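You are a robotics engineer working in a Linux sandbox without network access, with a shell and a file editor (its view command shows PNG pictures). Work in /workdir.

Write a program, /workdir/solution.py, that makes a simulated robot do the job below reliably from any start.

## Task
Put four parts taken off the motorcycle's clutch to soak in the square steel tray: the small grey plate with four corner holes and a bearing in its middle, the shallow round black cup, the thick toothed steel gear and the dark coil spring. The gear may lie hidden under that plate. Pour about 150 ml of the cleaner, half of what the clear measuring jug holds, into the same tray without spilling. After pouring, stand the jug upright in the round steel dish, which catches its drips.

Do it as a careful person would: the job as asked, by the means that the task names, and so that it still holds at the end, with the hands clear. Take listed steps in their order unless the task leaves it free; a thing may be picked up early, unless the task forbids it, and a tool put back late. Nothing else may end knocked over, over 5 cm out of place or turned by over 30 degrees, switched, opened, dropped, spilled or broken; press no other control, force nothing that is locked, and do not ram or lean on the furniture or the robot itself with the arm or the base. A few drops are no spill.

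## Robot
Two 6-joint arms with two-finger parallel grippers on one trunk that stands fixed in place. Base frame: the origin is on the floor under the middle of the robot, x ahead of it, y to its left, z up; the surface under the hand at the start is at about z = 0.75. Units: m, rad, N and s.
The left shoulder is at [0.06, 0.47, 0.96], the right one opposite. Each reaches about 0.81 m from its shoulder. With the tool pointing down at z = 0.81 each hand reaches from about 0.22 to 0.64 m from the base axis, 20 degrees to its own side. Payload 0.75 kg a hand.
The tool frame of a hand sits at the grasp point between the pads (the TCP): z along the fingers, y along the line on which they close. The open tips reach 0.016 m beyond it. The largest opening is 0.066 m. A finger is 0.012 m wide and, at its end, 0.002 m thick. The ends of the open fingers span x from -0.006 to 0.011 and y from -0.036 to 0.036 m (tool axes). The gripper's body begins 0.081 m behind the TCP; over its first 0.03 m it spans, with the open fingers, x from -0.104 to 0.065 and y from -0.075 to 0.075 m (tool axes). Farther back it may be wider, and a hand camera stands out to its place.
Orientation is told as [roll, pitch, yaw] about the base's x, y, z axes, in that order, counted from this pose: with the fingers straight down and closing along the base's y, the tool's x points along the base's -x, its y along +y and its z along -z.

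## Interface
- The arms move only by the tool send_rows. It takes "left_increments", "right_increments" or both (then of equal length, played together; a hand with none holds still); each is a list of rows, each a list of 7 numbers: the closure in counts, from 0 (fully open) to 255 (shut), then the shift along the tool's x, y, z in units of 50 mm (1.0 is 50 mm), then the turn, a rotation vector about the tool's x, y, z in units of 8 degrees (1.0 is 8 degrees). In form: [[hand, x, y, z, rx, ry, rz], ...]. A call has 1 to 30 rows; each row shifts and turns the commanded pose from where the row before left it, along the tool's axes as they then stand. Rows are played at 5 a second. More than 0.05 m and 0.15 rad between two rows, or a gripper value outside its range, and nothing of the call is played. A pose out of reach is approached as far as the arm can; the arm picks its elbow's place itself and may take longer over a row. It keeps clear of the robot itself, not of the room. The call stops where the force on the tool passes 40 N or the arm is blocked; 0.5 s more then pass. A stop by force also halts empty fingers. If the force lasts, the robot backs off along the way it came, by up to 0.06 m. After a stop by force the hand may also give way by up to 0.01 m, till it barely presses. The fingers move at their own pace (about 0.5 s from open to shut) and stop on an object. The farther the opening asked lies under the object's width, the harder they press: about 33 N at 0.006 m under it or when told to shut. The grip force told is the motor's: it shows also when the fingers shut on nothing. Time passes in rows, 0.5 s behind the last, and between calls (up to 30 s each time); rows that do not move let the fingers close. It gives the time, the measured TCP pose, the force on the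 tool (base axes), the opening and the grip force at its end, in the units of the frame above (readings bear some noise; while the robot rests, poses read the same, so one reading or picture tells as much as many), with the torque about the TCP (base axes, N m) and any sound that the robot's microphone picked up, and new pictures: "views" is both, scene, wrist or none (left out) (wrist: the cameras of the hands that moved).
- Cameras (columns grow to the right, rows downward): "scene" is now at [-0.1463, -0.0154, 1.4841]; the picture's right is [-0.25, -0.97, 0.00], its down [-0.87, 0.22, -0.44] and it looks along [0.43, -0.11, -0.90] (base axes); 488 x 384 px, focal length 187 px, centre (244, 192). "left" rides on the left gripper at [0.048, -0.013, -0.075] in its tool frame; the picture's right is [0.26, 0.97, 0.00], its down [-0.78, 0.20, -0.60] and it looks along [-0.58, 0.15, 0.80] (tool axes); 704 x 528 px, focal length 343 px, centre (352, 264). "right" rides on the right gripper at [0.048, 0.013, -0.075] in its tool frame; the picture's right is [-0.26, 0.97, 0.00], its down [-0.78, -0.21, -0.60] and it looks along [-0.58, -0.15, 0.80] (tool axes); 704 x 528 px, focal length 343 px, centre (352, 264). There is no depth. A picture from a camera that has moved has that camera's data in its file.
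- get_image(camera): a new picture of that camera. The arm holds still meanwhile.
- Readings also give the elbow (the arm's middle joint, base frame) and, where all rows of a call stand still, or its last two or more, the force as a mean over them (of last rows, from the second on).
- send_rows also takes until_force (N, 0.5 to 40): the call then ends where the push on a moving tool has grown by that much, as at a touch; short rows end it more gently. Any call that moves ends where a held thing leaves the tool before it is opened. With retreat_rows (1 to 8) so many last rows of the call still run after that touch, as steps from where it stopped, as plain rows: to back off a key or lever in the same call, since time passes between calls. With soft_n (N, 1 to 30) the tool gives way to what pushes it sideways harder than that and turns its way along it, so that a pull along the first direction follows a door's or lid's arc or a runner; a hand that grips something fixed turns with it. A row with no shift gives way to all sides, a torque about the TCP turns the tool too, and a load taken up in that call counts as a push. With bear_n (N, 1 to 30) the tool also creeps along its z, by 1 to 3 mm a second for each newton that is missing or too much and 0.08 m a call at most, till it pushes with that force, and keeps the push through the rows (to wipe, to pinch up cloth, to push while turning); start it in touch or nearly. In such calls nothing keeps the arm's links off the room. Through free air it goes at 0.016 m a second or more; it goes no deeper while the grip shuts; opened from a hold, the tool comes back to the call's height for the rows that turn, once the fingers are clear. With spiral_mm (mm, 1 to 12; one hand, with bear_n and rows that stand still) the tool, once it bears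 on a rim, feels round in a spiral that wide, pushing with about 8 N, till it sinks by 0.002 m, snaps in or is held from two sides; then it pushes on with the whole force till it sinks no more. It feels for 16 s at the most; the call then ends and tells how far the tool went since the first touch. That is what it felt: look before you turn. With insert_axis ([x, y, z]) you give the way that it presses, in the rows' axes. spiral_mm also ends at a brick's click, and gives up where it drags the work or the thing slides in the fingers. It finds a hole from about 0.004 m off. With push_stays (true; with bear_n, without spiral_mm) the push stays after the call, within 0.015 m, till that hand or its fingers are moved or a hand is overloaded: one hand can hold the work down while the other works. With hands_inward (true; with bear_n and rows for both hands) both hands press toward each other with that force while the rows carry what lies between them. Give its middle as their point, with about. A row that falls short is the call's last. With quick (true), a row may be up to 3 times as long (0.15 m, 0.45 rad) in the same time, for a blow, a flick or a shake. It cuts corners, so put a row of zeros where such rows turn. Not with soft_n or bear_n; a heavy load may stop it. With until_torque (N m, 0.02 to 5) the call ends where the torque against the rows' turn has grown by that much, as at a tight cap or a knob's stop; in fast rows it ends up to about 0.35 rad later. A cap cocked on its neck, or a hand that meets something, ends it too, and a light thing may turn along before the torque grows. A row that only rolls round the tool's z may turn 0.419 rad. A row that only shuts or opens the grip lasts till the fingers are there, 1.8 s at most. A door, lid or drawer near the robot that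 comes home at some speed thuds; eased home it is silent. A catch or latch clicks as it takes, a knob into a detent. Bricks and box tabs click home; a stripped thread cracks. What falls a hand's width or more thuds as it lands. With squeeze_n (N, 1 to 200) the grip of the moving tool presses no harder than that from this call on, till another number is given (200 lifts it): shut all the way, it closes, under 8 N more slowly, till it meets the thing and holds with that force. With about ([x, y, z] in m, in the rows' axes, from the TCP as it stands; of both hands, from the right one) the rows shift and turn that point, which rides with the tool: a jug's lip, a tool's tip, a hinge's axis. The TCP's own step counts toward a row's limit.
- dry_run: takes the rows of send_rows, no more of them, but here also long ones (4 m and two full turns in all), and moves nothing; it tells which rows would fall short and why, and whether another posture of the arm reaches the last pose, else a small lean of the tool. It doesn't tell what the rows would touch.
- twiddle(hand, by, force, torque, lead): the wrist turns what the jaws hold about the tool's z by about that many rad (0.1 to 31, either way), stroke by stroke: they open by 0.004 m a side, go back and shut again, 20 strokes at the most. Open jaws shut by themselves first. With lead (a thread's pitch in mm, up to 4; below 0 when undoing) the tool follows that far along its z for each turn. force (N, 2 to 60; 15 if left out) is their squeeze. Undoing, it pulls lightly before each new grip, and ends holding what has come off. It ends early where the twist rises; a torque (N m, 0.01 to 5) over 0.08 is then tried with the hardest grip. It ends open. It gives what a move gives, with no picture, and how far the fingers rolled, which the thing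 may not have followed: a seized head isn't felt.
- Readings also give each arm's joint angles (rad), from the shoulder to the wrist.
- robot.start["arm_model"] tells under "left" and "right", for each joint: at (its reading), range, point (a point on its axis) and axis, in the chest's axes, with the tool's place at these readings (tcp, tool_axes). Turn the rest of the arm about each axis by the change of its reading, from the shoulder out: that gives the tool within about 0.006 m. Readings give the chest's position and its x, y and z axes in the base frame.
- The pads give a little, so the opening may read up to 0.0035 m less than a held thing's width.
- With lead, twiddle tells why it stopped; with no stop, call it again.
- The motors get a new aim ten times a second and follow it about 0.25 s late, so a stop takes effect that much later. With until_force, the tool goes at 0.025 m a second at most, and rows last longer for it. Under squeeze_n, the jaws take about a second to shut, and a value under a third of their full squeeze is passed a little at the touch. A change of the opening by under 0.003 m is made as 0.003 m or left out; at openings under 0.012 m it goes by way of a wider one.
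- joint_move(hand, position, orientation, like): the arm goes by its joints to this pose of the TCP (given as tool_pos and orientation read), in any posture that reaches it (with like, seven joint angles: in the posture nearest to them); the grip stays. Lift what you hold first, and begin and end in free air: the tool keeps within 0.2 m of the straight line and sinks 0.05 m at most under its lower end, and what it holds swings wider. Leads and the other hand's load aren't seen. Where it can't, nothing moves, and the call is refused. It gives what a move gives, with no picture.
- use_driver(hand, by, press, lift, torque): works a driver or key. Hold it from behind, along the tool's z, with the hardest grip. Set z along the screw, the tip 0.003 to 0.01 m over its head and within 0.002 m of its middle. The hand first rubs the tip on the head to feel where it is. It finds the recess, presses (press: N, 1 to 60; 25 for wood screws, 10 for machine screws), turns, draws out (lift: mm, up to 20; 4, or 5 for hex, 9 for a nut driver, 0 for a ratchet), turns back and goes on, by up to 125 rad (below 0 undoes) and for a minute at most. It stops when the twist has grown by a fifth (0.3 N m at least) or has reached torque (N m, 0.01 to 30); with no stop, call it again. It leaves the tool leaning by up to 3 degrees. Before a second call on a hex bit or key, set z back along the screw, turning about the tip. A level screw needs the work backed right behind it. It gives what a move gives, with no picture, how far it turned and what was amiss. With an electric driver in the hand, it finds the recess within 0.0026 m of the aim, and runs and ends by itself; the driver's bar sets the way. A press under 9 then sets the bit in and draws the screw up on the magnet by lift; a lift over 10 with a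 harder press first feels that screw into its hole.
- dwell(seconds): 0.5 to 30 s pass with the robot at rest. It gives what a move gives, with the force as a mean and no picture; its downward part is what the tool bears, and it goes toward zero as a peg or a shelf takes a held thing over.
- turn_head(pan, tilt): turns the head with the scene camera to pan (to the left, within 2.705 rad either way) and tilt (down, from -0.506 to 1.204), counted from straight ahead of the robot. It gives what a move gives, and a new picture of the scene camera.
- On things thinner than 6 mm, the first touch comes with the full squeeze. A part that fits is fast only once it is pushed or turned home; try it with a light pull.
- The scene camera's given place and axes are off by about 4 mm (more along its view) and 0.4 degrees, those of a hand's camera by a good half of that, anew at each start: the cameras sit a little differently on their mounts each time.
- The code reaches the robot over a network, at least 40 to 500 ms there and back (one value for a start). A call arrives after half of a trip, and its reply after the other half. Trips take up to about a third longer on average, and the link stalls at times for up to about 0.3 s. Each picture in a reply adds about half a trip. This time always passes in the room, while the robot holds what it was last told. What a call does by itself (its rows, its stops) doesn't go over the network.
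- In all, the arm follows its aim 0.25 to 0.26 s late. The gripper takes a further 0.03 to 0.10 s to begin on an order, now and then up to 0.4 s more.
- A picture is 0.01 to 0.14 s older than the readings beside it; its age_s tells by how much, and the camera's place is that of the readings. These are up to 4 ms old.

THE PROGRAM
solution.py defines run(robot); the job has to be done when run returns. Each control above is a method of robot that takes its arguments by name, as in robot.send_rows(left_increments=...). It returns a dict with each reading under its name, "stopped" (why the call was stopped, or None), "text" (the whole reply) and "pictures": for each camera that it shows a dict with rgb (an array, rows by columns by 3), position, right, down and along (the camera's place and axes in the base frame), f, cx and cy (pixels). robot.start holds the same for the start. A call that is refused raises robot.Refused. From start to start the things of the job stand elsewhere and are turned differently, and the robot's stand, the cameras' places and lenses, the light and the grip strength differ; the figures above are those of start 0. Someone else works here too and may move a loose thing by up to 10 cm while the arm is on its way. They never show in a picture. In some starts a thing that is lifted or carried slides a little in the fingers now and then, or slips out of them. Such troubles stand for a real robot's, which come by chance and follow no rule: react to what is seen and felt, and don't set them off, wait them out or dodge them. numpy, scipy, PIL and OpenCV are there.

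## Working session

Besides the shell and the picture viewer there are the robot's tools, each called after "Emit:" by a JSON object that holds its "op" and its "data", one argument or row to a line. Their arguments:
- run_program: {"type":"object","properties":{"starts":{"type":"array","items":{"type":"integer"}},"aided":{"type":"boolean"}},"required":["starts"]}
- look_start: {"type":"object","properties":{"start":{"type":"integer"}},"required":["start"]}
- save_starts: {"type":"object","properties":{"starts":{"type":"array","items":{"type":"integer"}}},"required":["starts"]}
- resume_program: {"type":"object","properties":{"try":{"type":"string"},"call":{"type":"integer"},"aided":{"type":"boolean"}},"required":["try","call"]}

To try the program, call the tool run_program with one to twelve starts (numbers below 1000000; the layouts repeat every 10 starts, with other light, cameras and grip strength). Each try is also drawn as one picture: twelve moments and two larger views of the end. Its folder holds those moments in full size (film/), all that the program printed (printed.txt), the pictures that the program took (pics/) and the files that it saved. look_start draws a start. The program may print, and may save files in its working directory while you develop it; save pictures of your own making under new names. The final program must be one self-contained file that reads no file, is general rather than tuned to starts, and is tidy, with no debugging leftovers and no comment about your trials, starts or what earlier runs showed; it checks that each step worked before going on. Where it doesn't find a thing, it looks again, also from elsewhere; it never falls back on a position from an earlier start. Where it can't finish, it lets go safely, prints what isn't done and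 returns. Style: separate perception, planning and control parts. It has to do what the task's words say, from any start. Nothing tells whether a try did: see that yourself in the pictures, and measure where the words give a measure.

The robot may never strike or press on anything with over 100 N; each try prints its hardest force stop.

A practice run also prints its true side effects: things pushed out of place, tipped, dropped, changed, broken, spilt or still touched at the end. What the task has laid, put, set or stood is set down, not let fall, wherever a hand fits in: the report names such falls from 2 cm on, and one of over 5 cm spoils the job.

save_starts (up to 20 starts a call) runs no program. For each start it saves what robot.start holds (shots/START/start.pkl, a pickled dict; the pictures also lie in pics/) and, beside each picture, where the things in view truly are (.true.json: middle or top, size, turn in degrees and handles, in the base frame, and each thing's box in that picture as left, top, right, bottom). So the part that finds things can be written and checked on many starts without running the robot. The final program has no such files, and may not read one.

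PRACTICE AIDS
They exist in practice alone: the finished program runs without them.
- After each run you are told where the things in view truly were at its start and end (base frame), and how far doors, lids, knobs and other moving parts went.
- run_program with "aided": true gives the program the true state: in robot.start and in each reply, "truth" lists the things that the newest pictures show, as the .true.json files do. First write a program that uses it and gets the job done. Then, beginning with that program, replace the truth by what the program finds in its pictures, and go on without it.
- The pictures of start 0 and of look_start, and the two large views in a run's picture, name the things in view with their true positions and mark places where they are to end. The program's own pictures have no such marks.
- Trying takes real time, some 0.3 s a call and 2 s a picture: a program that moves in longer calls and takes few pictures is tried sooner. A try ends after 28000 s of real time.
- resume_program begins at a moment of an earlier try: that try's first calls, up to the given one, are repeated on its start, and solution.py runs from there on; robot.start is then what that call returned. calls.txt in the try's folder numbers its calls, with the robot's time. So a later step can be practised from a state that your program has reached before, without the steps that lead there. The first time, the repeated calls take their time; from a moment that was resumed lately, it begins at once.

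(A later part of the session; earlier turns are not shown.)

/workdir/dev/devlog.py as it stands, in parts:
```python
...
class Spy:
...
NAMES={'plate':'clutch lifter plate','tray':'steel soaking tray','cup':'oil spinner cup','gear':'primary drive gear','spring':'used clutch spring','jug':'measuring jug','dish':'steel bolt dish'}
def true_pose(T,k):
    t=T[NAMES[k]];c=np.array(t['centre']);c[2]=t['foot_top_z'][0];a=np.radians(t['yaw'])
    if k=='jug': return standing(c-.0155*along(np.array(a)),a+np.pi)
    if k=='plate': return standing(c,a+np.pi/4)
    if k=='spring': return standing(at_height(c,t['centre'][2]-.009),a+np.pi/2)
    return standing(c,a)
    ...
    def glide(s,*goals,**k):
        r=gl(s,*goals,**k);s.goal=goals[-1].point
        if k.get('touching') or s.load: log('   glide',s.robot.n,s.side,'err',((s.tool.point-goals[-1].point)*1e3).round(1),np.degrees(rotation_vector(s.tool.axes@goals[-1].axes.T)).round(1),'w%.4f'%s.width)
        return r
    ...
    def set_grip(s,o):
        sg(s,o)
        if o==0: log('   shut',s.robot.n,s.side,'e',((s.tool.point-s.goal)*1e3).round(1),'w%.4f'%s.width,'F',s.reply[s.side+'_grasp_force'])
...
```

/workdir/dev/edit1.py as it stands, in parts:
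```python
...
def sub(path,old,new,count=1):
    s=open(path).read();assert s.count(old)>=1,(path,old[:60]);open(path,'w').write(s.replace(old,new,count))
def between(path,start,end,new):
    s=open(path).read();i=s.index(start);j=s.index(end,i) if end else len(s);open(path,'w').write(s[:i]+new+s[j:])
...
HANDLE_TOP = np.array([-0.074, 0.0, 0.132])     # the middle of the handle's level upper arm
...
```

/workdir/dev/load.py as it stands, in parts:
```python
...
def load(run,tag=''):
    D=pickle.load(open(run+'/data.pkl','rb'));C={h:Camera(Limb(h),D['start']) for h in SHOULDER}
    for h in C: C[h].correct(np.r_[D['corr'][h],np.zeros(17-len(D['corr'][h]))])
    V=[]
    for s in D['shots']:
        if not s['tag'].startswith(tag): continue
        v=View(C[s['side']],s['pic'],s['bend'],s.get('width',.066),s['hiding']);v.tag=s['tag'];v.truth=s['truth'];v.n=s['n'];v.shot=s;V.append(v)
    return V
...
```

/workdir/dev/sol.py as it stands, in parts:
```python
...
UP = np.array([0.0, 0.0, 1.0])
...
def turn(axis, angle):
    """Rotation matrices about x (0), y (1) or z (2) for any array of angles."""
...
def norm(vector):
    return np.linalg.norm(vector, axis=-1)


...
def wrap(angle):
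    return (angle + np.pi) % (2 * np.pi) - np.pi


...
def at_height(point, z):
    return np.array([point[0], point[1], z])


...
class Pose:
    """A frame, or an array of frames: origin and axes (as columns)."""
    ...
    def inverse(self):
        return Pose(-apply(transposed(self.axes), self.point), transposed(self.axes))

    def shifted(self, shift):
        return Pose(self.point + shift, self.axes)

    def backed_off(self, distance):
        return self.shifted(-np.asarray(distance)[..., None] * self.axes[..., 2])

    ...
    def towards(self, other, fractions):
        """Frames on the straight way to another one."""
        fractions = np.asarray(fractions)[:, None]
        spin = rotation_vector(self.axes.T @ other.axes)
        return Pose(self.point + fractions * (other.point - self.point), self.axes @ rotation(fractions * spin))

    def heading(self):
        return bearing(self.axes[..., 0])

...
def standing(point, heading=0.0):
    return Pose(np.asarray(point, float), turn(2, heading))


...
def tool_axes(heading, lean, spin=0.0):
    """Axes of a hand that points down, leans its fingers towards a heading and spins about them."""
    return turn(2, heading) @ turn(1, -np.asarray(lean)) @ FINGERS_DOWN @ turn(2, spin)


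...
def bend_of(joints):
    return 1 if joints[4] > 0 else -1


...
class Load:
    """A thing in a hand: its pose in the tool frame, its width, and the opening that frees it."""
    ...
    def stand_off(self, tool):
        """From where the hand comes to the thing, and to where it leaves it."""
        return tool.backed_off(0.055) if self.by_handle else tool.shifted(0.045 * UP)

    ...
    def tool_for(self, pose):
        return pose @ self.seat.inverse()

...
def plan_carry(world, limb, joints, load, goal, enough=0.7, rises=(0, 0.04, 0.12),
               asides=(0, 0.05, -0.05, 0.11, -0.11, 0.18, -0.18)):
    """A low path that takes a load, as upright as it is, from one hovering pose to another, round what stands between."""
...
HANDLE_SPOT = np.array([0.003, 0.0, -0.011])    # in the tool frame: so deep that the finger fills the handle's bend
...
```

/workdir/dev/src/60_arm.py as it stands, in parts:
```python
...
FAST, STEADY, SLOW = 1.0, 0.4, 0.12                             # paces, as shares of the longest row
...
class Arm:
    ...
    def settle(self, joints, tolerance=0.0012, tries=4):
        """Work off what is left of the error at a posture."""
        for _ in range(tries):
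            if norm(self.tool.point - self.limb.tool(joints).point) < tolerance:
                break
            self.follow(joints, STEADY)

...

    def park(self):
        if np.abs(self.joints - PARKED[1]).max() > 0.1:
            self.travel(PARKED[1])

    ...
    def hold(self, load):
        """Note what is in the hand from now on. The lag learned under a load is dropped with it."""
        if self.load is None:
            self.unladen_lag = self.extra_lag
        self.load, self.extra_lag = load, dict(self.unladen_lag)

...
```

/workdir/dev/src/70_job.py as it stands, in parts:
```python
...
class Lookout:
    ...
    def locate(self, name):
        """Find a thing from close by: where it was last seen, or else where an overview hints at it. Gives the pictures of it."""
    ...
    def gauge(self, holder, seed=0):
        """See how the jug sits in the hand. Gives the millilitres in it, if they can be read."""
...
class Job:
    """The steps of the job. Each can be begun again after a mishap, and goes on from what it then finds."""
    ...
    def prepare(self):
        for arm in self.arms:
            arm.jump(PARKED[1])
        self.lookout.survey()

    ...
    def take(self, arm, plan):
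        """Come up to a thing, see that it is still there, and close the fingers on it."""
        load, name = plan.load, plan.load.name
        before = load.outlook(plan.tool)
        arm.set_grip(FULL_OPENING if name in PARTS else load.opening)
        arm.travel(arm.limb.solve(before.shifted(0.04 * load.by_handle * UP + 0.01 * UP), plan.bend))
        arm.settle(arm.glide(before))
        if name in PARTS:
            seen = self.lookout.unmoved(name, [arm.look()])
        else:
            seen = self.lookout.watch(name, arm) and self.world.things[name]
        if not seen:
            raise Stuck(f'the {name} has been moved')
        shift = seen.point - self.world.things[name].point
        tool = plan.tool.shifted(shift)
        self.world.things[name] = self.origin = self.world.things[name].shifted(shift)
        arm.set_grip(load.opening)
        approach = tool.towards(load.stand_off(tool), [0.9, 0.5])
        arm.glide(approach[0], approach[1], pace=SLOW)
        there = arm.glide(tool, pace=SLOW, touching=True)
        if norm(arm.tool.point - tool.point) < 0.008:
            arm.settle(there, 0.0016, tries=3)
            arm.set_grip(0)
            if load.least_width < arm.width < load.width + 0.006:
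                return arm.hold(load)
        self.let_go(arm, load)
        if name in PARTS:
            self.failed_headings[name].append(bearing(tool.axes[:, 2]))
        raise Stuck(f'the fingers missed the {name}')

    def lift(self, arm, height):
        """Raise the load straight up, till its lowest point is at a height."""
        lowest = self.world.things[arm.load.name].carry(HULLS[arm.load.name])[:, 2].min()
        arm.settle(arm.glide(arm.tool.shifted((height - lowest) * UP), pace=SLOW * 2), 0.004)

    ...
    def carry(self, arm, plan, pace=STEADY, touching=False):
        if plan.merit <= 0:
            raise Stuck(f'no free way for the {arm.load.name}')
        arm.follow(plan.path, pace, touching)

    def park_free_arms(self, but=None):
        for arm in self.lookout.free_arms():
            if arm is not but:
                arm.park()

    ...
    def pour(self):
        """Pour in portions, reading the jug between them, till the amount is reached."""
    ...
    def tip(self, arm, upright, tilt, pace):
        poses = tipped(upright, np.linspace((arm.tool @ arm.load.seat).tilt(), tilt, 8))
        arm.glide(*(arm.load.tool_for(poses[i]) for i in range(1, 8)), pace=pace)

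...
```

```bash
cd /workdir; python - <<'E'
import sys;sys.path.insert(0,'dev')
from edit1 import sub,between
J='dev/src/70_job.py'
between(J,"        approach = tool.towards(load.stand_off(tool), [0.9, 0.5])","            arm.set_grip(0)","        if arm.reach(tool, load.stand_off(tool)):\n")
sub('dev/src/60_arm.py',"    def park(self):",'''    def reach(self, tool, stand_off):
        """Bring the tool to a pose exactly, slowly and from one side. Tells whether it got there."""
        approach = tool.towards(stand_off, [0.9, 0.5])
        for tolerance in (0.003, 0.0035, 0.005):
            self.glide(approach[0], approach[1], pace=SLOW)
            there = self.glide(tool, pace=SLOW, touching=True)
            if norm(self.tool.point - tool.point) < 0.008:
                self.settle(there, 0.0018, tries=2)
            if norm(self.tool.point - tool.point) < tolerance:
                return True
        return False

    def park(self):''')
E
cat > dev/x22.py <<'E'
# release variants: (depth, first opening, roll to go to or None, back during that, second opening)
VARIANTS=[(.011,.03,None,0,.03),(.011,.03,.1,.004,.03),(.011,.02,None,.012,.03),(.011,.022,.1,.01,.03),(.007,.03,None,0,.03),(.011,.042,.0,.004,.042)]*3
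def run(robot):
    robot=Spy(robot);SPY.append(robot)
    try:
        job=Job(robot);job.prepare();W=job.world
        job.lookout.locate('jug');job.park_free_arms()
        jug0=W.things['jug'];t0=true_pose(robot.truth,'jug')
        job.pour();arm=job.holder;bend=bend_of(arm.joints);side=-np.sign(arm.load.seat.axes[1,2])
        home=job.origin
        def T(): return robot.truth[NAMES['jug']]
        job.park_free_arms()
        job.carry(arm,plan_carry(W,arm.limb,arm.joints,arm.load,standing(at_height(home.point,.815),home.heading())))
        side=np.sign((home.inverse()@arm.tool).axes[1,2])
        for k,(d,o1,r,b,o2) in enumerate(VARIANTS):
            if k:
                t=true_pose(robot.truth,'jug')
                jug=standing(jug0.point+(t.point-t0.point)*[1,1,0],jug0.heading()+wrap(t.heading()-t0.heading()));W.things['jug']=jug
                axes=turn(1,-.14)@tool_axes(side*np.pi/2,np.pi/2-pitch,side*np.pi/2)
                tool=jug@Pose(HANDLE_TOP-axes@[.003,0,-d],axes)
                arm.set_grip(.03);arm.settle(arm.glide(tool.backed_off(.055)));arm.reach(tool,tool.backed_off(.055));arm.set_grip(0)
                arm.hold(Load('jug',arm.tool.inverse()@jug,.0095,.03,True));job.lift(arm,.815)
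                up=standing(at_height(home.point,.83),home.heading());arm.glide(arm.load.tool_for(up))
                job.tip(arm,up,1.1,STEADY);job.tip(arm,up,0,STEADY)
            else: pitch=0.0 if abs(arm.tool.axes[2,2])<.04 else .13
            job.lookout.gauge(arm);job.park_free_arms()
            tool=arm.load.tool_for(standing(home.point-.002*UP,home.heading()))
            arm.settle(arm.glide(tool.shifted(.02*UP)),.002);arm.glide(tool,pace=SLOW,touching=True)
            seat=arm.load.seat;rel=seat.inverse();roll=np.arcsin(-seat.axes[0,2]);here=arm.tool;c0,y0=np.array(T()['centre']),T()['yaw']
            out='d%.0f o%.0f r%s b%.0f | w%.1f roll%.0f tcp%s yaw%.0f |'%(d*1e3,o1*1e3,r,b*1e3,arm.width*1e3,np.degrees(roll),(rel.point*1e3).round(0),np.degrees(np.arcsin(rel.axes[0,2])))
            def st(): return ' %s%+.0f/%.0f z%+.0f'%(np.round((np.array(T()['centre'])-c0)@home.axes*1e3)[:2].astype(int),T()['yaw']-y0,T().get('tilt',0),(arm.tool.point-here.point)[2]*1e3)
            arm.hold(None);arm.set_grip(o1);out+=st();free=here
            if r is not None:
                axes=turn(1,roll-r)@rel.axes;spot=np.array([-.077 if r else -.0745,rel.carry(HANDLE_SPOT[None])[0][1],.132])
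                free=here@seat@Pose(spot-axes@HANDLE_SPOT,axes)
            if b: free=free.backed_off(b);arm.glide(here,free,pace=SLOW,touching=True);arm.set_grip(o2);out+=st()
            arm.glide(free,free.backed_off(.025-b),pace=2*SLOW,touching=True);out+=st()
            arm.glide(free.backed_off(.07-b),pace=2*SLOW,touching=True);out+=st()
            print(out)
    except Exception: print(traceback.format_exc()[-700:])
E
dev/build.sh dev/devlog.py dev/x22.py
```

```text
(no output)
```

Emit:
{"op": "run_program", "data": {
  "starts": [77,70],
  "aided": true
}}

```text
start 77: the program ran to its end; ended at 1354 s after 625 calls; force stops 0; side effects: none; picture: runs/035_start77/film.png
truly, at the start (base frame, m): clutch lifter plate middle [0.632, 0.066, 0.774], turned -112.0 degrees; steel soaking tray middle [0.381, 0.102, 0.77], turned 5.0 degrees; oil spinner cup middle [0.585, 0.044, 0.76], turned -90.0 degrees; primary drive gear middle [0.639, 0.079, 0.76], turned -90.0 degrees; used clutch spring middle [0.572, 0.2, 0.759], turned -90.0 degrees; measuring jug middle [0.389, -0.1, 0.822], turned -90.0 degrees; steel bolt dish middle [0.564, -0.308, 0.766], turned -176.0 degrees; wire brush middle [0.265, -0.27, 0.77], turned 88.0 degrees; blue plastic scraper middle [0.374, -0.244, 0.761], turned 85.0 degrees; socket extension bar middle [0.644, 0.253, 0.763], turned -90.0 degrees; black side panel middle [0.653, 0.051, 0.762], turned -90.0 degrees; steel socket middle [0.681, 0.122, 0.764], turned -163.0 degrees
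truly, at the end (base frame, m): clutch lifter plate middle [0.632, 0.066, 0.774], turned -112.0 degrees; steel soaking tray middle [0.381, 0.102, 0.77], turned 5.0 degrees; oil spinner cup middle [0.585, 0.044, 0.76], turned -90.0 degrees; used clutch spring middle [0.572, 0.2, 0.759], turned -90.0 degrees; measuring jug middle [0.391, -0.096, 0.822], turned -92.0 degrees; steel bolt dish middle [0.564, -0.308, 0.766], turned -176.0 degrees; wire brush middle [0.265, -0.27, 0.77], turned 88.0 degrees; blue plastic scraper middle [0.374, -0.244, 0.761], turned 85.0 degrees; low round stool middle [0.565, 0.553, 0.833], turned -90.0 degrees; black side panel middle [0.653, 0.051, 0.762], turned -90.0 degrees; new friction plate middle [0.515, -0.498, 0.76], turned -57.0 degrees; oily grey rag middle [0.29, -0.55, 0.758], its own corners [[0.351, -0.473, 0.751], [0.386, -0.562, 0.751], [0.261, -0.656, 0.751], [0.201, -0.539, 0.749]], 72% lying open; clutch flange bolt middle [0.667, 0.034, 0.757], turned 75.0 degrees; clutch flange bolt middle [0.683, 0.045, 0.757], turned 64.0 degrees
d11 o30 rNone b0 | w7.2 roll9 tcp[-74. -12. 133.] yaw5 | [ 1 -1]+0/0 z-0 [ 1 -1]+0/0 z-5 [ 1 -1]+0/0 z-7
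d11 o30 r0.1 b4 | w7.2 roll8 tcp[-74. -10. 133.] yaw4 | [ 1 -1]+0/0 z+1 [ 1 -1]+0/0 z-3 [ 1 -1]+0/0 z-4 [ 1 -1]+0/0 z-6
d11 o20 rNone b12 | w7.2 roll9 tcp[-74. -10. 133.] yaw4 | [ 1 -2]-2/0 z+0 [ 1 -2]-2/0 z-1 [ 1 -2]-2/0 z-2 [ 1 -2]-2/0 z-3
d11 o22 r0.1 b10 | w7.2 roll9 tcp[-74. -10. 133.] yaw3 | [ 1 -2]+0/0 z+0 [ 1 -2]+0/0 z-2 [ 1 -2]+0/0 z-2 [ 1 -2]+0/0 z-4
d7 o30 rNone b0 | w8.0 roll10 tcp[-75. -10. 133.] yaw2 | [ 1 -2]+0/0 z+0 [ 1 -2]+0/0 z-1 [ 1 -2]+0/0 z-2
d11 o42 r0.0 b4 | w7.2 roll9 tcp[-74. -10. 134.] yaw4 | [ 1 -2]-1/0 z+1 [ 2 -2]-1/0 z-2 [ 1 -2]-1/0 z-3 [ 1 -2]-1/0 z-4
d11 o30 rNone b0 | w7.2 roll8 tcp[-73. -10. 134.] yaw5 | [1 0]+0/0 z+0 [1 0]+0/0 z-3 [1 0]+0/0 z-4
d11 o30 r0.1 b4 | w7.6 roll10 tcp[-74. -10. 133.] yaw4 | [ 1 -1]+0/0 z-1 [ 2 -1]+0/0 z-1 [ 2 -1]+0/0 z-1 [ 2 -1]+0/0 z-4
d11 o20 rNone b12 | w7.2 roll8 tcp[-73. -11. 133.] yaw4 | [ 1 -1]+0/0 z+1 [ 1 -1]+0/0 z-0 [ 1 -1]+0/0 z-2 [ 1 -1]+0/0 z-4
d11 o22 r0.1 b10 | w7.2 roll9 tcp[-74. -10. 133.] yaw4 | [ 1 -1]+0/0 z+0 [ 1 -1]+0/0 z-0 [ 1 -1]+0/0 z-1 [ 1 -1]+0/0 z-3
d7 o30 rNone b0 | w7.6 roll9 tcp[-75.  -8. 133.] yaw1 | [ 2 -1]+0/0 z+0 [ 2 -1]+0/0 z-2 [ 2 -1]+0/0 z-2
d11 o42 r0.0 b4 | w7.2 roll9 tcp[-74. -10. 134.] yaw4 | [ 2 -2]-1/0 z+1 [ 2 -2]-1/0 z-1 [ 2 -2]-1/0 z-3 [ 2 -2]-1/0 z-5
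d11 o30 rNone b0 | w7.6 roll10 tcp[-74.  -9. 133.] yaw3 | [ 1 -1]-1/0 z+0 [ 1 -1]-1/0 z-3 [ 1 -1]-1/0 z-3
d11 o30 r0.1 b4 | w7.6 roll10 tcp[-75.  -7. 134.] yaw1 | [2 0]-1/0 z+0 [2 0]-1/0 z-0 [2 0]-1/0 z-3 [2 0]-1/0 z-4
d11 o20 rNone b12 | w7.2 roll9 tcp[-73.  -9. 134.] yaw3 | [ 2 -1]+0/0 z+0 [ 2 -1]+0/0 z+1 [ 2 -1]+0/0 z-2 [ 2 -1]+0/0 z-2
d11 o22 r0.1 b10 | w7.6 roll10 tcp[-74. -10. 133.] yaw4 | [ 2 -2]-1/0 z+1 [ 2 -2]-1/0 z-1 [ 2 -2]-1/0 z-2 [ 2 -2]-1/0 z-4
d7 o30 rNone b0 | w8.0 roll9 tcp[-75.  -9. 133.] yaw1 | [ 2 -1]+0/0 z+1 [ 2 -1]+0/0 z+1 [ 2 -1]+0/0 z-0
d11 o42 r0.0 b4 | w7.2 roll9 tcp[-74.  -9. 133.] yaw2 | [ 2 -2]-1/0 z+1 [ 2 -2]-1/0 z-1 [ 2 -2]-1/0 z-1 [ 2 -2]-1/0 z-4

start 70: the program ran to its end; ended at 867 s after 354 calls; force stops 0; side effects: none; picture: runs/035_start70/film.png
truly, at the start (base frame, m): clutch lifter plate middle [0.632, 0.066, 0.774], turned -112.0 degrees; steel soaking tray middle [0.343, 0.172, 0.77], turned -124.0 degrees; oil spinner cup middle [0.585, 0.044, 0.76], turned -90.0 degrees; primary drive gear middle [0.639, 0.079, 0.76], turned -90.0 degrees; used clutch spring middle [0.572, 0.2, 0.759], turned -90.0 degrees; measuring jug middle [0.389, -0.1, 0.822], turned -90.0 degrees; steel bolt dish middle [0.562, -0.216, 0.766], turned -173.0 degrees; wire brush middle [0.265, -0.27, 0.77], turned 88.0 degrees; blue plastic scraper middle [0.374, -0.244, 0.761], turned 85.0 degrees; socket extension bar middle [0.644, 0.253, 0.763], turned -90.0 degrees; small nut middle [0.604, 0.393, 0.752], turned -80.0 degrees; black side panel middle [0.653, 0.051, 0.762], turned -90.0 degrees; steel socket middle [0.681, 0.122, 0.764], turned -163.0 degrees; low round stool middle [0.565, 0.553, 0.833], turned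 -90.0 degrees; clutch flange bolt middle [0.667, 0.034, 0.757], turned 75.0 degrees; short steel bar middle [0.706, 0.206, 0.755], turned -90.0 degrees
truly, at the end (base frame, m): clutch lifter plate middle [0.632, 0.066, 0.774], turned -112.0 degrees; steel soaking tray middle [0.343, 0.172, 0.77], turned -124.0 degrees; oil spinner cup middle [0.585, 0.044, 0.76], turned -90.0 degrees; primary drive gear middle [0.639, 0.079, 0.76], turned -90.0 degrees; measuring jug middle [0.392, -0.098, 0.822], turned -88.0 degrees; steel bolt dish middle [0.562, -0.216, 0.766], turned -173.0 degrees; wire brush middle [0.265, -0.27, 0.77], turned 88.0 degrees; blue plastic scraper middle [0.374, -0.244, 0.761], turned 85.0 degrees; black side panel middle [0.653, 0.051, 0.762], turned -90.0 degrees; new friction plate middle [0.515, -0.498, 0.76], turned -57.0 degrees; new friction plate middle [0.515, -0.497, 0.757], turned -68.0 degrees; low round stool middle [0.565, 0.553, 0.833], turned -90.0 degrees; clutch flange bolt middle [0.667, 0.034, 0.757], turned 75.0 degrees; oily grey rag middle [0.29, -0.55, 0.758], its own corners [[0.351, -0.473, 0.751], [0.386, -0.562, 0.751], [0.261, -0.656, 0.751], [0.201, -0.539, 0.749]], 72% lying open; clutch flange bolt middle [0.683, 0.045, 0.757], turned 64.0 degrees; clutch flange bolt middle [0.686, 0.057, 0.757], turned 61.0 degrees
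d11 o30 rNone b0 | w6.4 roll6 tcp[-70. -12. 133.] yaw9 | [ 1 -1]-1/0 z-0 [ 1 -1]-1/0 z-2 [ 1 -1]-1/0 z-3
d11 o30 r0.1 b4 | w8.0 roll9 tcp[-75.  -7. 133.] yaw1 | [0 0]+0/0 z-0 [1 0]-1/0 z-0 [1 0]-1/0 z-0 [1 0]-1/0 z-1
d11 o20 rNone b12 | w8.5 roll12 tcp[-75.  -9. 133.] yaw2 | [1 0]+0/0 z-0 [1 0]+0/0 z-0 [1 0]+0/0 z-0 [1 0]+0/0 z-0
d11 o22 r0.1 b10 | w8.3 roll11 tcp[-74.  -5. 133.] yaw-1 | [ 1 -2]+0/0 z+1 [ 2 -1]+0/0 z+2 [ 2 -1]+0/0 z+1 [ 2 -1]+0/0 z+1
d7 o30 rNone b0 | w7.6 roll7 tcp[-73.  -8. 133.] yaw2 | [ 1 -1]+0/0 z-0 [ 1 -1]+0/0 z-1 [ 1 -1]+0/0 z-3
d11 o42 r0.0 b4 | w8.4 roll12 tcp[-76.  -8. 133.] yaw2 | [ 1 -1]+0/0 z-0 [ 2 -1]+0/0 z-3 [ 2 -1]+0/0 z-1 [ 2 -1]+0/0 z-1
d11 o30 rNone b0 | w7.4 roll8 tcp[-73.  -5. 133.] yaw2 | [1 0]+0/0 z-0 [1 0]+0/0 z-0 [1 0]+0/0 z-3
Traceback (most recent call last):
  File "solution.py", line 2131, in run
    arm.glide(free.backed_off(.07-b),pace=2*SLOW,touching=True);out+=st()
    ~~~~~~~~~^^^^^^^^^^^^^^^^^^^^^^^^^^^^^^^^^^^^^^^^^^^^^^^^^^
  File "solution.py", line 1412, in glide
    self.follow(path, pace, touching)
    ~~~~~~~~~~~^^^^^^^^^^^^^^^^^^^^^^
  File "solution.py", line 1373, in follow
    self._play(run)
    ~~~~~~~~~~^^^^^
  File "solution.py", line 1367, in _play
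    self._send(rows)
    ~~~~~~~~~~^^^^^^
  File "solution.py", line 1358, in _send
    raise Stopped(trouble)
<run_path>.Stopped: right hand out of reach, approached as far as the arm can
```

```bash
cd /workdir; cat dev/build.sh; wc dev/src/*; cat dev/src/70_job.py
```

```text
#!/bin/bash
# build.sh [tail]  -> dev/sol.py (library) and solution.py
cd /workdir; cat dev/src/*.py > dev/sol.py
if [ -n "$1" ]; then cat dev/sol.py "$@" > solution.py; fi
  125   439  3855 dev/src/00_head.py
  123   846  6320 dev/src/10_kin.py
  176   900  8766 dev/src/20_view.py
  297  1900 14741 dev/src/30_find.py
  198  1100  9537 dev/src/40_world.py
  341  2034 16687 dev/src/50_plan.py
  206   962  9306 dev/src/60_arm.py
  525  2495 24079 dev/src/70_job.py
 1991 10676 93291 total

# ======================================================================================
# Control: the job
# ======================================================================================

PARTS = ('plate', 'cup', 'gear', 'spring')
TO_POUR = 150.0     # ml

# Postures, the same for both arms, whose pictures cover the work area from many sides.
SURVEY = np.array([
    [0.57, 0.0, 1.92, 0.06, 1.5, 0.09], [0.12, 0.43, 1.31, 0.76, 1.77, 0.75], [0.82, 0.26, 1.58, 0.72, 0.57, 2.21],
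    [1.24, 0.8, 0.65, -0.27, 1.89, -0.45], [1.11, 0.57, 1.21, -0.73, 1.7, -1.86], [1.46, 0.35, 1.35, -0.88, 1.22, -2.79],
    [1.26, 0.05, 1.79, -0.83, 0.71, -1.84]])
SWINGS = (0.0, -0.1, 0.1)       # by which the first and later overviews are turned aside
FAINT = 0.6                     # the share of a thing's least fit that earns a closer look


@dataclass(frozen=True)
class Sight:
    """How to look at a thing: what has to be in the picture, and from how far and how steeply."""
    subject: np.ndarray
    distances: tuple
    elevations: tuple


SIGHTS = {
    **{name: Sight(rings((0.055, 0.01)), (0.15, 0.36), (0.75, 1.6)) for name in PARTS},
    'tray': Sight(rings((0.11, 0.04)), (0.2, 0.5), (0.6, 1.6)),
    'dish': Sight(rings((0.09, 0.03)), (0.2, 0.5), (0.5, 1.6)),
    'jug': Sight(rings((0.06, 0), (0.075, 0.145)), (0.2, 0.45), (0.25, 0.75)),
}
JUG_FROM_ABOVE = Sight(rings((0.085, 0.145)), (0.15, 0.35), (0.85, 1.6))


class Lookout:
    """Keeps the picture of the world up to date, with the cameras of the free hands."""

    def __init__(self, world, arms):
        self.world, self.arms = world, arms

    def free_arms(self):
        return [arm for arm in self.arms if arm.load is None]

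    @property
    def holder(self):
        return next((arm for arm in self.arms if arm.load), None)

    def look_from(self, arm, posture):
        """A picture from a posture, while what the other hand holds is kept still."""
        if self.holder:
            self.holder.rest()
        arm.travel(posture)
        return arm.look()

    def overview(self, swing=0.0):
        """Pictures of the whole work area, with the arms swung aside by an angle."""
        views = []
        for arm in self.free_arms():
            arm.set_grip(FULL_OPENING)
            views += [self.look_from(arm, posture) for posture in SURVEY + [swing, 0, 0, 0, 0, 0]]
            arm.park()
        return views

    def survey(self):
        """Calibrate the arms and note where all things seem to be."""
        views = []
        for swing in SWINGS:
            views += self.overview(swing)
            if np.median(calibrate([arm.camera for arm in self.arms], views, 0.09)) > 50:
                break
        for name in ('tray', 'dish', 'jug', 'plate', 'cup', 'spring'):
            self.search(name, views, WORK_AREA, FAINT)
        plate = self.world.things.get('plate')
        if plate is not None and plate.point[2] > FLOOR + 0.011:
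            self.world.things['gear'] = standing(plate.point - 0.015 * UP)
        else:
            self.search('gear', views, WORK_AREA, FAINT)

    def leads(self, name, views, area, share):
        """The poses at which a thing shows, best first, leaving out what is known to be something else."""
        feet = (FLOOR + 0.002, FLOOR + 0.017) if name in ('plate', 'cup', 'gear') else (FLOOR,)
        return [pose for pose, _ in sightings(name, views, area, feet, share)
                if name not in PARTS or self.world.distance(pose.point + 0.007 * UP, -1.0, (name,)) > 0.002]

    def search(self, name, views, area, share=1.0):
        """Note where a thing shows best. Tells whether it does."""
        leads = self.leads(name, views, area, share) if views else []
        if leads:
            self.world.put(name, leads[0])
        return bool(leads)

    def close_views(self, name, sight, count, seed=0):
        """Pictures of a thing from several sides, taken one by one by the nearest free hand."""
        pose = self.world.things[name]
        arm = min(self.free_arms(), key=lambda free: norm(pose.point - free.limb.base.point))
        for other in self.free_arms():
            if other is not arm:
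                other.park()
        arm.set_grip(FULL_OPENING)
        for posture in viewpoints(self.world, arm.camera, pose.carry(sight.subject), count, sight.distances, sight.elevations, seed):
            yield self.look_from(arm, posture)

    def locate(self, name):
        """Find a thing from close by: where it was last seen, or else where an overview hints at it. Gives the pictures of it."""
        leads = last_seen = [self.world.things[name]] if name in self.world.things else []
        for seed, swing in enumerate(SWINGS):
            if seed:
                leads = self.leads(name, self.overview(swing), WORK_AREA, FAINT)[:3] + last_seen
            for lead in leads:
                views = self.confirm(name, lead, seed)
                if views:
                    return views
        if name in PARTS:
            self.world.things.pop(name, None)
        raise Stuck(f'the {name} is not to be seen')

    def confirm(self, name, lead, seed):
        """Close pictures that show a thing about a lead, with the thing in their middle; or None."""
        self.world.put(name, lead)
        for _ in range(2):
            aim = self.world.things[name].point
            views = list(self.close_views(name, SIGHTS[name], 3, seed))
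            if name == 'jug':
                views += self.close_views(name, JUG_FROM_ABOVE, 2, seed)
            if not self.search(name, views, around(aim, 0.13)):
                break
            if norm(self.world.things[name].point - aim) < 0.025:
                return views
        return None

    def note_neighbours(self, name, views):
        """Bring up to date the parts that lie open to view beside a part."""
        things = self.world.things
        for other in PARTS:
            if other != name and other in things and norm(things[other].point - things[name].point) < 0.08:
                if self.world.distance(things[other].point + 0.022 * UP, -1.0, (other,)) > 0.002:
                    self.search(other, views, around(things[other].point, 0.025))

    def unmoved(self, name, views):
        """The pose at which the pictures show a thing, half hidden as it may be, if it is still where it was."""
        last = self.world.things[name]
        pose, fit = refit(name, views, last) if views else (last, 0.0)
        return pose if fit > 0.8 * APPEARANCE[name].least_fit and norm(pose.point - last.point) < 0.01 else None

    def watch(self, name, worker):
        """Whether a thing is still where it was, as the other hand sees it."""
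        watcher, = (arm for arm in self.arms if arm is not worker)
        sight, pose = SIGHTS[name], self.world.things[name]
        views = []
        for posture in viewpoints(self.world, watcher.camera, pose.carry(sight.subject), 2, sight.distances, sight.elevations):
            views.append(self.look_from(watcher, posture))
            if self.unmoved(name, views):
                break
        watcher.park()
        return self.unmoved(name, views) is not None

    def gauge(self, holder, seed=0):
        """See how the jug sits in the hand. Gives the millilitres in it, if they can be read."""
        for more, least_fit in enumerate((0.24, 0.22, 0.2, 0.18)):
            views, hands = [], []
            for view in self.close_views('jug', SIGHTS['jug'], 3, 4 * seed + more):
                views.append(view)
                hands.append(holder.tool)
            for view, hand in zip(views, hands):
                view.pose = holder.tool @ hand.inverse() @ view.pose    # as if the hand had not crept meanwhile
            pose, fit = refit_jug(views, holder.tool @ holder.load.seat) if views else (None, 0.0)
            if fit > least_fit:
                holder.load = replace(holder.load, seat=holder.tool.inverse() @ pose)
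                self.world.things['jug'] = pose
                return jug_contents(views, pose)
        raise Stuck('the jug is not to be seen in the hand')

    def measure(self, holder):
        """The millilitres in the held jug, read from new sides till two readings agree."""
        readings = []
        for seed in range(5):
            readings += filter(None, [self.gauge(holder, seed)])
            if self.world.things['jug'].tilt() > ASKEW:
                raise Stuck('the jug hangs askew')
            pairs = [pair for pair in itertools.combinations(readings, 2) if np.ptp(pair) < 7]
            if pairs:
                return np.mean(pairs)
        if not readings:
            raise Stuck('the level in the jug cannot be read')
        return np.median(readings)


class Job:
    """The steps of the job. Each can be begun again after a mishap, and goes on from what it then finds."""

    def __init__(self, robot):
        self.robot, self.world = robot, World()
        self.arms = [Arm(robot, side, self.world) for side in SHOULDER]
        self.lookout = Lookout(self.world, self.arms)
        self.origin = None          # from where the thing in the hand was taken
        self.failed_headings = {name: [] for name in PARTS}
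        self.full_readings = []     # ml in the jug before anything is poured
        self.pouring_begun = False

    @property
    def holder(self):
        return self.lookout.holder

    def prepare(self):
        for arm in self.arms:
            arm.jump(PARKED[1])
        self.lookout.survey()

    # ---- taking and setting down

    def take(self, arm, plan):
        """Come up to a thing, see that it is still there, and close the fingers on it."""
        load, name = plan.load, plan.load.name
        before = load.outlook(plan.tool)
        arm.set_grip(FULL_OPENING if name in PARTS else load.opening)
        arm.travel(arm.limb.solve(before.shifted(0.04 * load.by_handle * UP + 0.01 * UP), plan.bend))
        arm.settle(arm.glide(before))
        if name in PARTS:
            seen = self.lookout.unmoved(name, [arm.look()])
        else:
            seen = self.lookout.watch(name, arm) and self.world.things[name]
        if not seen:
            raise Stuck(f'the {name} has been moved')
        shift = seen.point - self.world.things[name].point
        tool = plan.tool.shifted(shift)
        self.world.things[name] = self.origin = self.world.things[name].shifted(shift)
        arm.set_grip(load.opening)
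        if arm.reach(tool, load.stand_off(tool)):
            arm.set_grip(0)
            if load.least_width < arm.width < load.width + 0.006:
                return arm.hold(load)
        self.let_go(arm, load)
        if name in PARTS:
            self.failed_headings[name].append(bearing(tool.axes[:, 2]))
        raise Stuck(f'the fingers missed the {name}')

    def lift(self, arm, height):
        """Raise the load straight up, till its lowest point is at a height."""
        lowest = self.world.things[arm.load.name].carry(HULLS[arm.load.name])[:, 2].min()
        arm.settle(arm.glide(arm.tool.shifted((height - lowest) * UP), pace=SLOW * 2), 0.004)

    def set_down(self, arm, tool):
        """Lower the load till the hand is at a pose, open the fingers and leave."""
        arm.settle(arm.glide(tool.shifted(0.02 * UP)), 0.002)
        arm.glide(tool, pace=SLOW, touching=True)
        self.let_go(arm, arm.load)

    def let_go(self, arm, load):
        here = arm.tool
        clear = load.stand_off(here)
        arm.hold(None)
        arm.set_grip(load.opening)
        arm.glide(here, clear, clear.shifted((0.05 if load.by_handle else 0.015) * UP), pace=SLOW * 2, touching=True)

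    # ---- the parts

    def soak(self, name):
        if self.holder is None:
            if 'tray' not in self.world.things:
                self.lookout.locate('tray')
            views = self.lookout.locate(name)
            if self.world.in_tray(name):
                return
            self.lookout.note_neighbours(name, views)
            self.take(*self.choose_pick(name, views))
        self.place_part(self.holder)
        self.lookout.locate(name)
        if not self.world.in_tray(name):
            raise Stuck(f'the {name} is not in the tray')

    def parts_in_tray(self):
        views = self.lookout.locate('tray')
        return [name for name in PARTS if name in self.world.things and self.world.in_tray(name) and self.lookout.unmoved(name, views)]

    def choose_pick(self, name, views):
        """The hand for a part, and its plan: the nearer hand, unless it cannot take the part or put it in the tray."""
        part = self.world.things[name]
        clutter = clutter_map(views, part)
        for arm in sorted(self.arms, key=lambda arm: norm(self.world.things['tray'].point + part.point - 2 * arm.limb.base.point)):
            self.park_free_arms(but=arm)
            plan = plan_pick(self.world, arm.limb, name, clutter, self.failed_headings[name])
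            if plan.load and plan_place(self.world, arm.limb, plan.load).merit > 0:
                return arm, plan
        raise Stuck(f'no hand can bring the {name} to the tray')

    def place_part(self, arm):
        self.lift(arm, CARRY_HEIGHT['part'])
        for _ in range(3):
            plan = plan_place(self.world, arm.limb, arm.load)
            if plan.merit <= 0:
                raise Stuck(f'no room for the {arm.load.name} in the tray')
            self.carry_over(arm, plan.tool @ arm.load.seat, CARRY_HEIGHT['part'])
            if self.lookout.watch('tray', arm):
                return self.set_down(arm, plan.tool)
            self.lookout.locate('tray')
            self.park_free_arms()
        raise Stuck('the tray does not stay in its place')

    def carry_over(self, arm, pose, height):
        """Bring the load to hover over a pose, with its lowest point at a height."""
        lowest = pose.carry(HULLS[arm.load.name])[:, 2].min()
        self.carry(arm, plan_carry(self.world, arm.limb, arm.joints, arm.load, pose.shifted((height - lowest) * UP)))

    def carry(self, arm, plan, pace=STEADY, touching=False):
        if plan.merit <= 0:
            raise Stuck(f'no free way for the {arm.load.name}')
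        arm.follow(plan.path, pace, touching)

    def park_free_arms(self, but=None):
        for arm in self.lookout.free_arms():
            if arm is not but:
                arm.park()

    # ---- the jug

    def take_jug(self, steps):
        """Lift the jug by its handle, after turning it if the handle is in no good place for the steps to come."""
        for name in ('tray', 'dish'):
            self.lookout.locate(name)
        for _ in range(3):
            views = self.lookout.locate('jug')
            self.note_full(jug_contents(views, self.world.things['jug']))
            self.park_free_arms()
            arm, plan = self.choose_jug_grip(steps)
            if plan.merit > 0.1:
                self.take(arm, plan)
                self.lift(arm, CARRY_HEIGHT['jug'])
                self.note_full(self.steady(arm))
                return
            self.turn_jug(steps[0])
        raise Stuck('no grip on the handle serves')

    def steady(self, arm):
        """See how the jug sits in the hand, and right it if it leans far. Gives the millilitres in it, if they can be read."""
        contents = self.lookout.gauge(arm)
        for _ in range(3):
            jug = self.world.things['jug']
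            if jug.tilt() < 1.7 * ASKEW:
                return contents
            self.park_free_arms()
            self.lift(arm, CARRY_HEIGHT['jug'] - 0.01)
            righted = arm.load.tool_for(standing(CARRY_HEIGHT['jug'] * UP, jug.heading()))
            arm.glide(Pose(at_height(arm.tool.point, righted.point[2]), righted.axes))
            contents = self.lookout.gauge(arm)
        raise Stuck('the jug cannot be held upright')

    def choose_jug_grip(self, steps):
        """The hand for the jug, and its plan: one that can do all the steps, or else the first of them."""
        for count in range(len(steps), 0, -1):
            arm, plan = self.best_hand(lambda limb: plan_jug_grip(self.world, limb, steps[:count]))
            if plan.merit > 0.1:
                break
        return arm, plan

    def best_hand(self, planner):
        return max(((arm, planner(arm.limb)) for arm in self.arms), key=lambda pair: pair[1].merit)

    def turn_jug(self, step):
        """Turn the jug by its rim, where it stands, till a hand can take its handle for a step."""
        jug = self.world.things['jug']
        merits = np.max([handle_merits(self.world, arm.limb, jug.point, step) for arm in self.arms], 0)
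        merits *= 1 - 0.15 * np.abs(wrap(JUG_HEADINGS - jug.heading()))
        for best in np.argsort(-merits)[:min(6, np.count_nonzero(merits))]:
            arm, plan = self.best_hand(lambda limb: plan_rim_grip(self.world, limb, JUG_HEADINGS[best]))
            if plan.merit > 0:
                return self.turn_by_rim(arm, plan, JUG_HEADINGS[best])
        raise Stuck('the jug cannot be turned')

    def turn_by_rim(self, arm, plan, heading):
        self.take(arm, plan)
        try:
            self.carry(arm, plan_rim_turn(self.world, arm.limb, arm.joints, arm.load, heading), 2 * SLOW, touching=True)
            arm.glide(arm.load.tool_for(standing(self.origin.point, heading)), pace=SLOW, touching=True)
        finally:
            self.let_go(arm, plan.load)

    def return_jug(self, arm, worths=1.0):
        """Stand the jug where it was taken from, at the best of its headings."""
        self.park_free_arms()
        self.carry(arm, plan_set_jug(self.world, arm.limb, arm.joints, arm.load, self.origin.point, worths))
        self.lower_jug(arm, self.origin.point)

    def bring_jug(self, place, steps):
        """Carry the jug to the tray or the dish for the first of some steps. Gives the pose that it is to hover at."""
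        for _ in range(5):
            if self.holder is None:
                self.take_jug(steps)
            arm, (other,) = self.holder, self.lookout.free_arms()
            other.park()
            if not arm.load.by_handle or swung(arm.load.seat):
                self.put_back()
                continue
            plan = steps[0](self.world, arm.limb, arm.joints, arm.load)
            if plan.merit <= 0:
                self.return_jug(arm, 0.02 + handle_merits(self.world, other.limb, self.origin.point, steps[0]))
                continue
            self.carry(arm, plan)
            if self.lookout.watch(place, arm):
                return plan.tool @ plan.load.seat
            arm.follow(plan.path[::-1], STEADY)
            self.lookout.locate(place)
            self.steady(arm)
        raise Stuck(f'the jug cannot be brought to the {place}')

    def pour(self):
        """Pour in portions, reading the jug between them, till the amount is reached."""
        upright = self.bring_jug('tray', (plan_pour, plan_stand))
        arm, seat, tilt = self.holder, None, 0.0
        for _ in range(8):
            width, contents = arm.width, self.lookout.measure(arm)
            self.note_full(contents)
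            missing = TO_POUR - (np.median(self.full_readings) - contents)
            if missing < 10:
                return
            if seat is None or slid(seat, arm.load.seat):
                seat, tilt = arm.load.seat, tilt_retaining(contents - max(missing - 35, missing / 3))
            else:
                tilt += tilt_retaining(contents - missing) - tilt_retaining(contents)
            arm.load = replace(arm.load, seat=seat)
            self.pour_portion(arm, width, upright, tilt_retaining(contents) - 0.1, min(tilt, STEEPEST_POUR))
        raise Stuck('the amount was not reached')

    def note_full(self, contents):
        if contents is not None and not self.pouring_begun:
            self.full_readings.append(contents)

    def pour_portion(self, arm, width, upright, dry_tilt, tilt):
        """See that the tray is there, tip the jug to just short of flowing, tip on slowly, let it run and right it."""
        if not self.lookout.watch('tray', arm):
            raise Stuck('the tray has been moved')
        self.pouring_begun = True
        try:
            for stage, pace in ((dry_tilt / 2, STEADY), (dry_tilt, STEADY), (tilt, SLOW)):
                if arm.width > width + 0.002 or swung(arm.load.seat):
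                    raise Stuck('the jug has slid in the fingers')
                self.tip(arm, upright, stage, pace)
            arm.wait(5)
        finally:
            if arm.load:
                self.tip(arm, upright, 0.0, STEADY)

    def tip(self, arm, upright, tilt, pace):
        poses = tipped(upright, np.linspace((arm.tool @ arm.load.seat).tilt(), tilt, 8))
        arm.glide(*(arm.load.tool_for(poses[i]) for i in range(1, 8)), pace=pace)

    def lower_jug(self, arm, foot):
        """Stand the hovering jug on a spot."""
        self.steady(arm)
        self.park_free_arms()
        heading = self.world.things['jug'].heading()
        arm.glide(arm.load.tool_for(standing(at_height(foot, CARRY_HEIGHT['jug'] - 0.01), heading)))
        self.set_down(arm, arm.load.tool_for(standing(foot - 0.002 * UP, heading)))

    def stand_jug(self):
        if self.holder is None and self.stands_in_dish():
            return
        self.bring_jug('dish', (plan_stand,))
        self.lower_jug(self.holder, at_height(self.world.things['dish'].point, DISH_FLOOR))
        if not self.stands_in_dish():
            raise Stuck('the jug does not stand in the dish')

    def stands_in_dish(self):
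        views = self.lookout.locate('jug')
        jug, _ = refit_jug(views, self.world.things['jug'])
        if 'dish' not in self.world.things or not self.lookout.unmoved('dish', views):
            self.lookout.locate('dish')
        return norm((jug.point - self.world.things['dish'].point)[:2]) < 0.02 and jug.tilt() < 0.08

    # ---- mishaps

    def persist(self, step, *arguments, tries=5):
        """Do a step, beginning it again after each mishap. Tells whether it was done."""
        for _ in range(tries):
            try:
                step(*arguments)
                return True
            except (Stuck, Stopped, self.robot.Refused) as trouble:
                print(f'{step.__name__} {" ".join(arguments)}: {trouble}')
                self.safely(self.draw_back)
        self.safely(self.put_back)
        return False

    def safely(self, step):
        try:
            return step()
        except (Stuck, Stopped, self.robot.Refused) as trouble:
            print(f'{step.__name__}: {trouble}')

    def draw_back(self):
        """Get the hands up and the free ones out of the way, and see to a jug in the hand."""
        with_jug = self.holder and self.holder.load.by_handle
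        if with_jug:
            self.lift(self.holder, CARRY_HEIGHT['jug'])
        for arm in self.lookout.free_arms():
            if self.world.headroom(arm.limb, arm.joints) < 0:
                arm.glide(arm.tool.shifted(0.04 * UP), touching=True)
            arm.park()
        if with_jug:
            self.steady(self.holder)

    def put_back(self):
        """Set down what is still held, where it was taken from."""
        arm = self.holder
        if arm and arm.load.by_handle:
            self.return_jug(arm)
        elif arm:
            self.carry_over(arm, self.origin, CARRY_HEIGHT['jug'])
            self.set_down(arm, arm.load.tool_for(self.origin))


def run(robot):
    job = Job(robot)
    if not job.persist(job.prepare, tries=2):
        print('Not done: everything; the arms could not look over the work area.')
        return
    for name in PARTS:
        job.persist(job.soak, name)
    soaking = job.safely(job.parts_in_tray) or ()
    undone = [f'the {name} is not in the tray' for name in PARTS if name not in soaking and not job.persist(job.soak, name, tries=3)]
    if not job.persist(job.pour):
        undone.append('the cleaner is not poured')
    if not job.persist(job.stand_jug):
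        undone.append('the jug is not in the dish')
    job.safely(job.park_free_arms)
    print('Not done: ' + '; '.join(undone) if undone else 'Done.')
```

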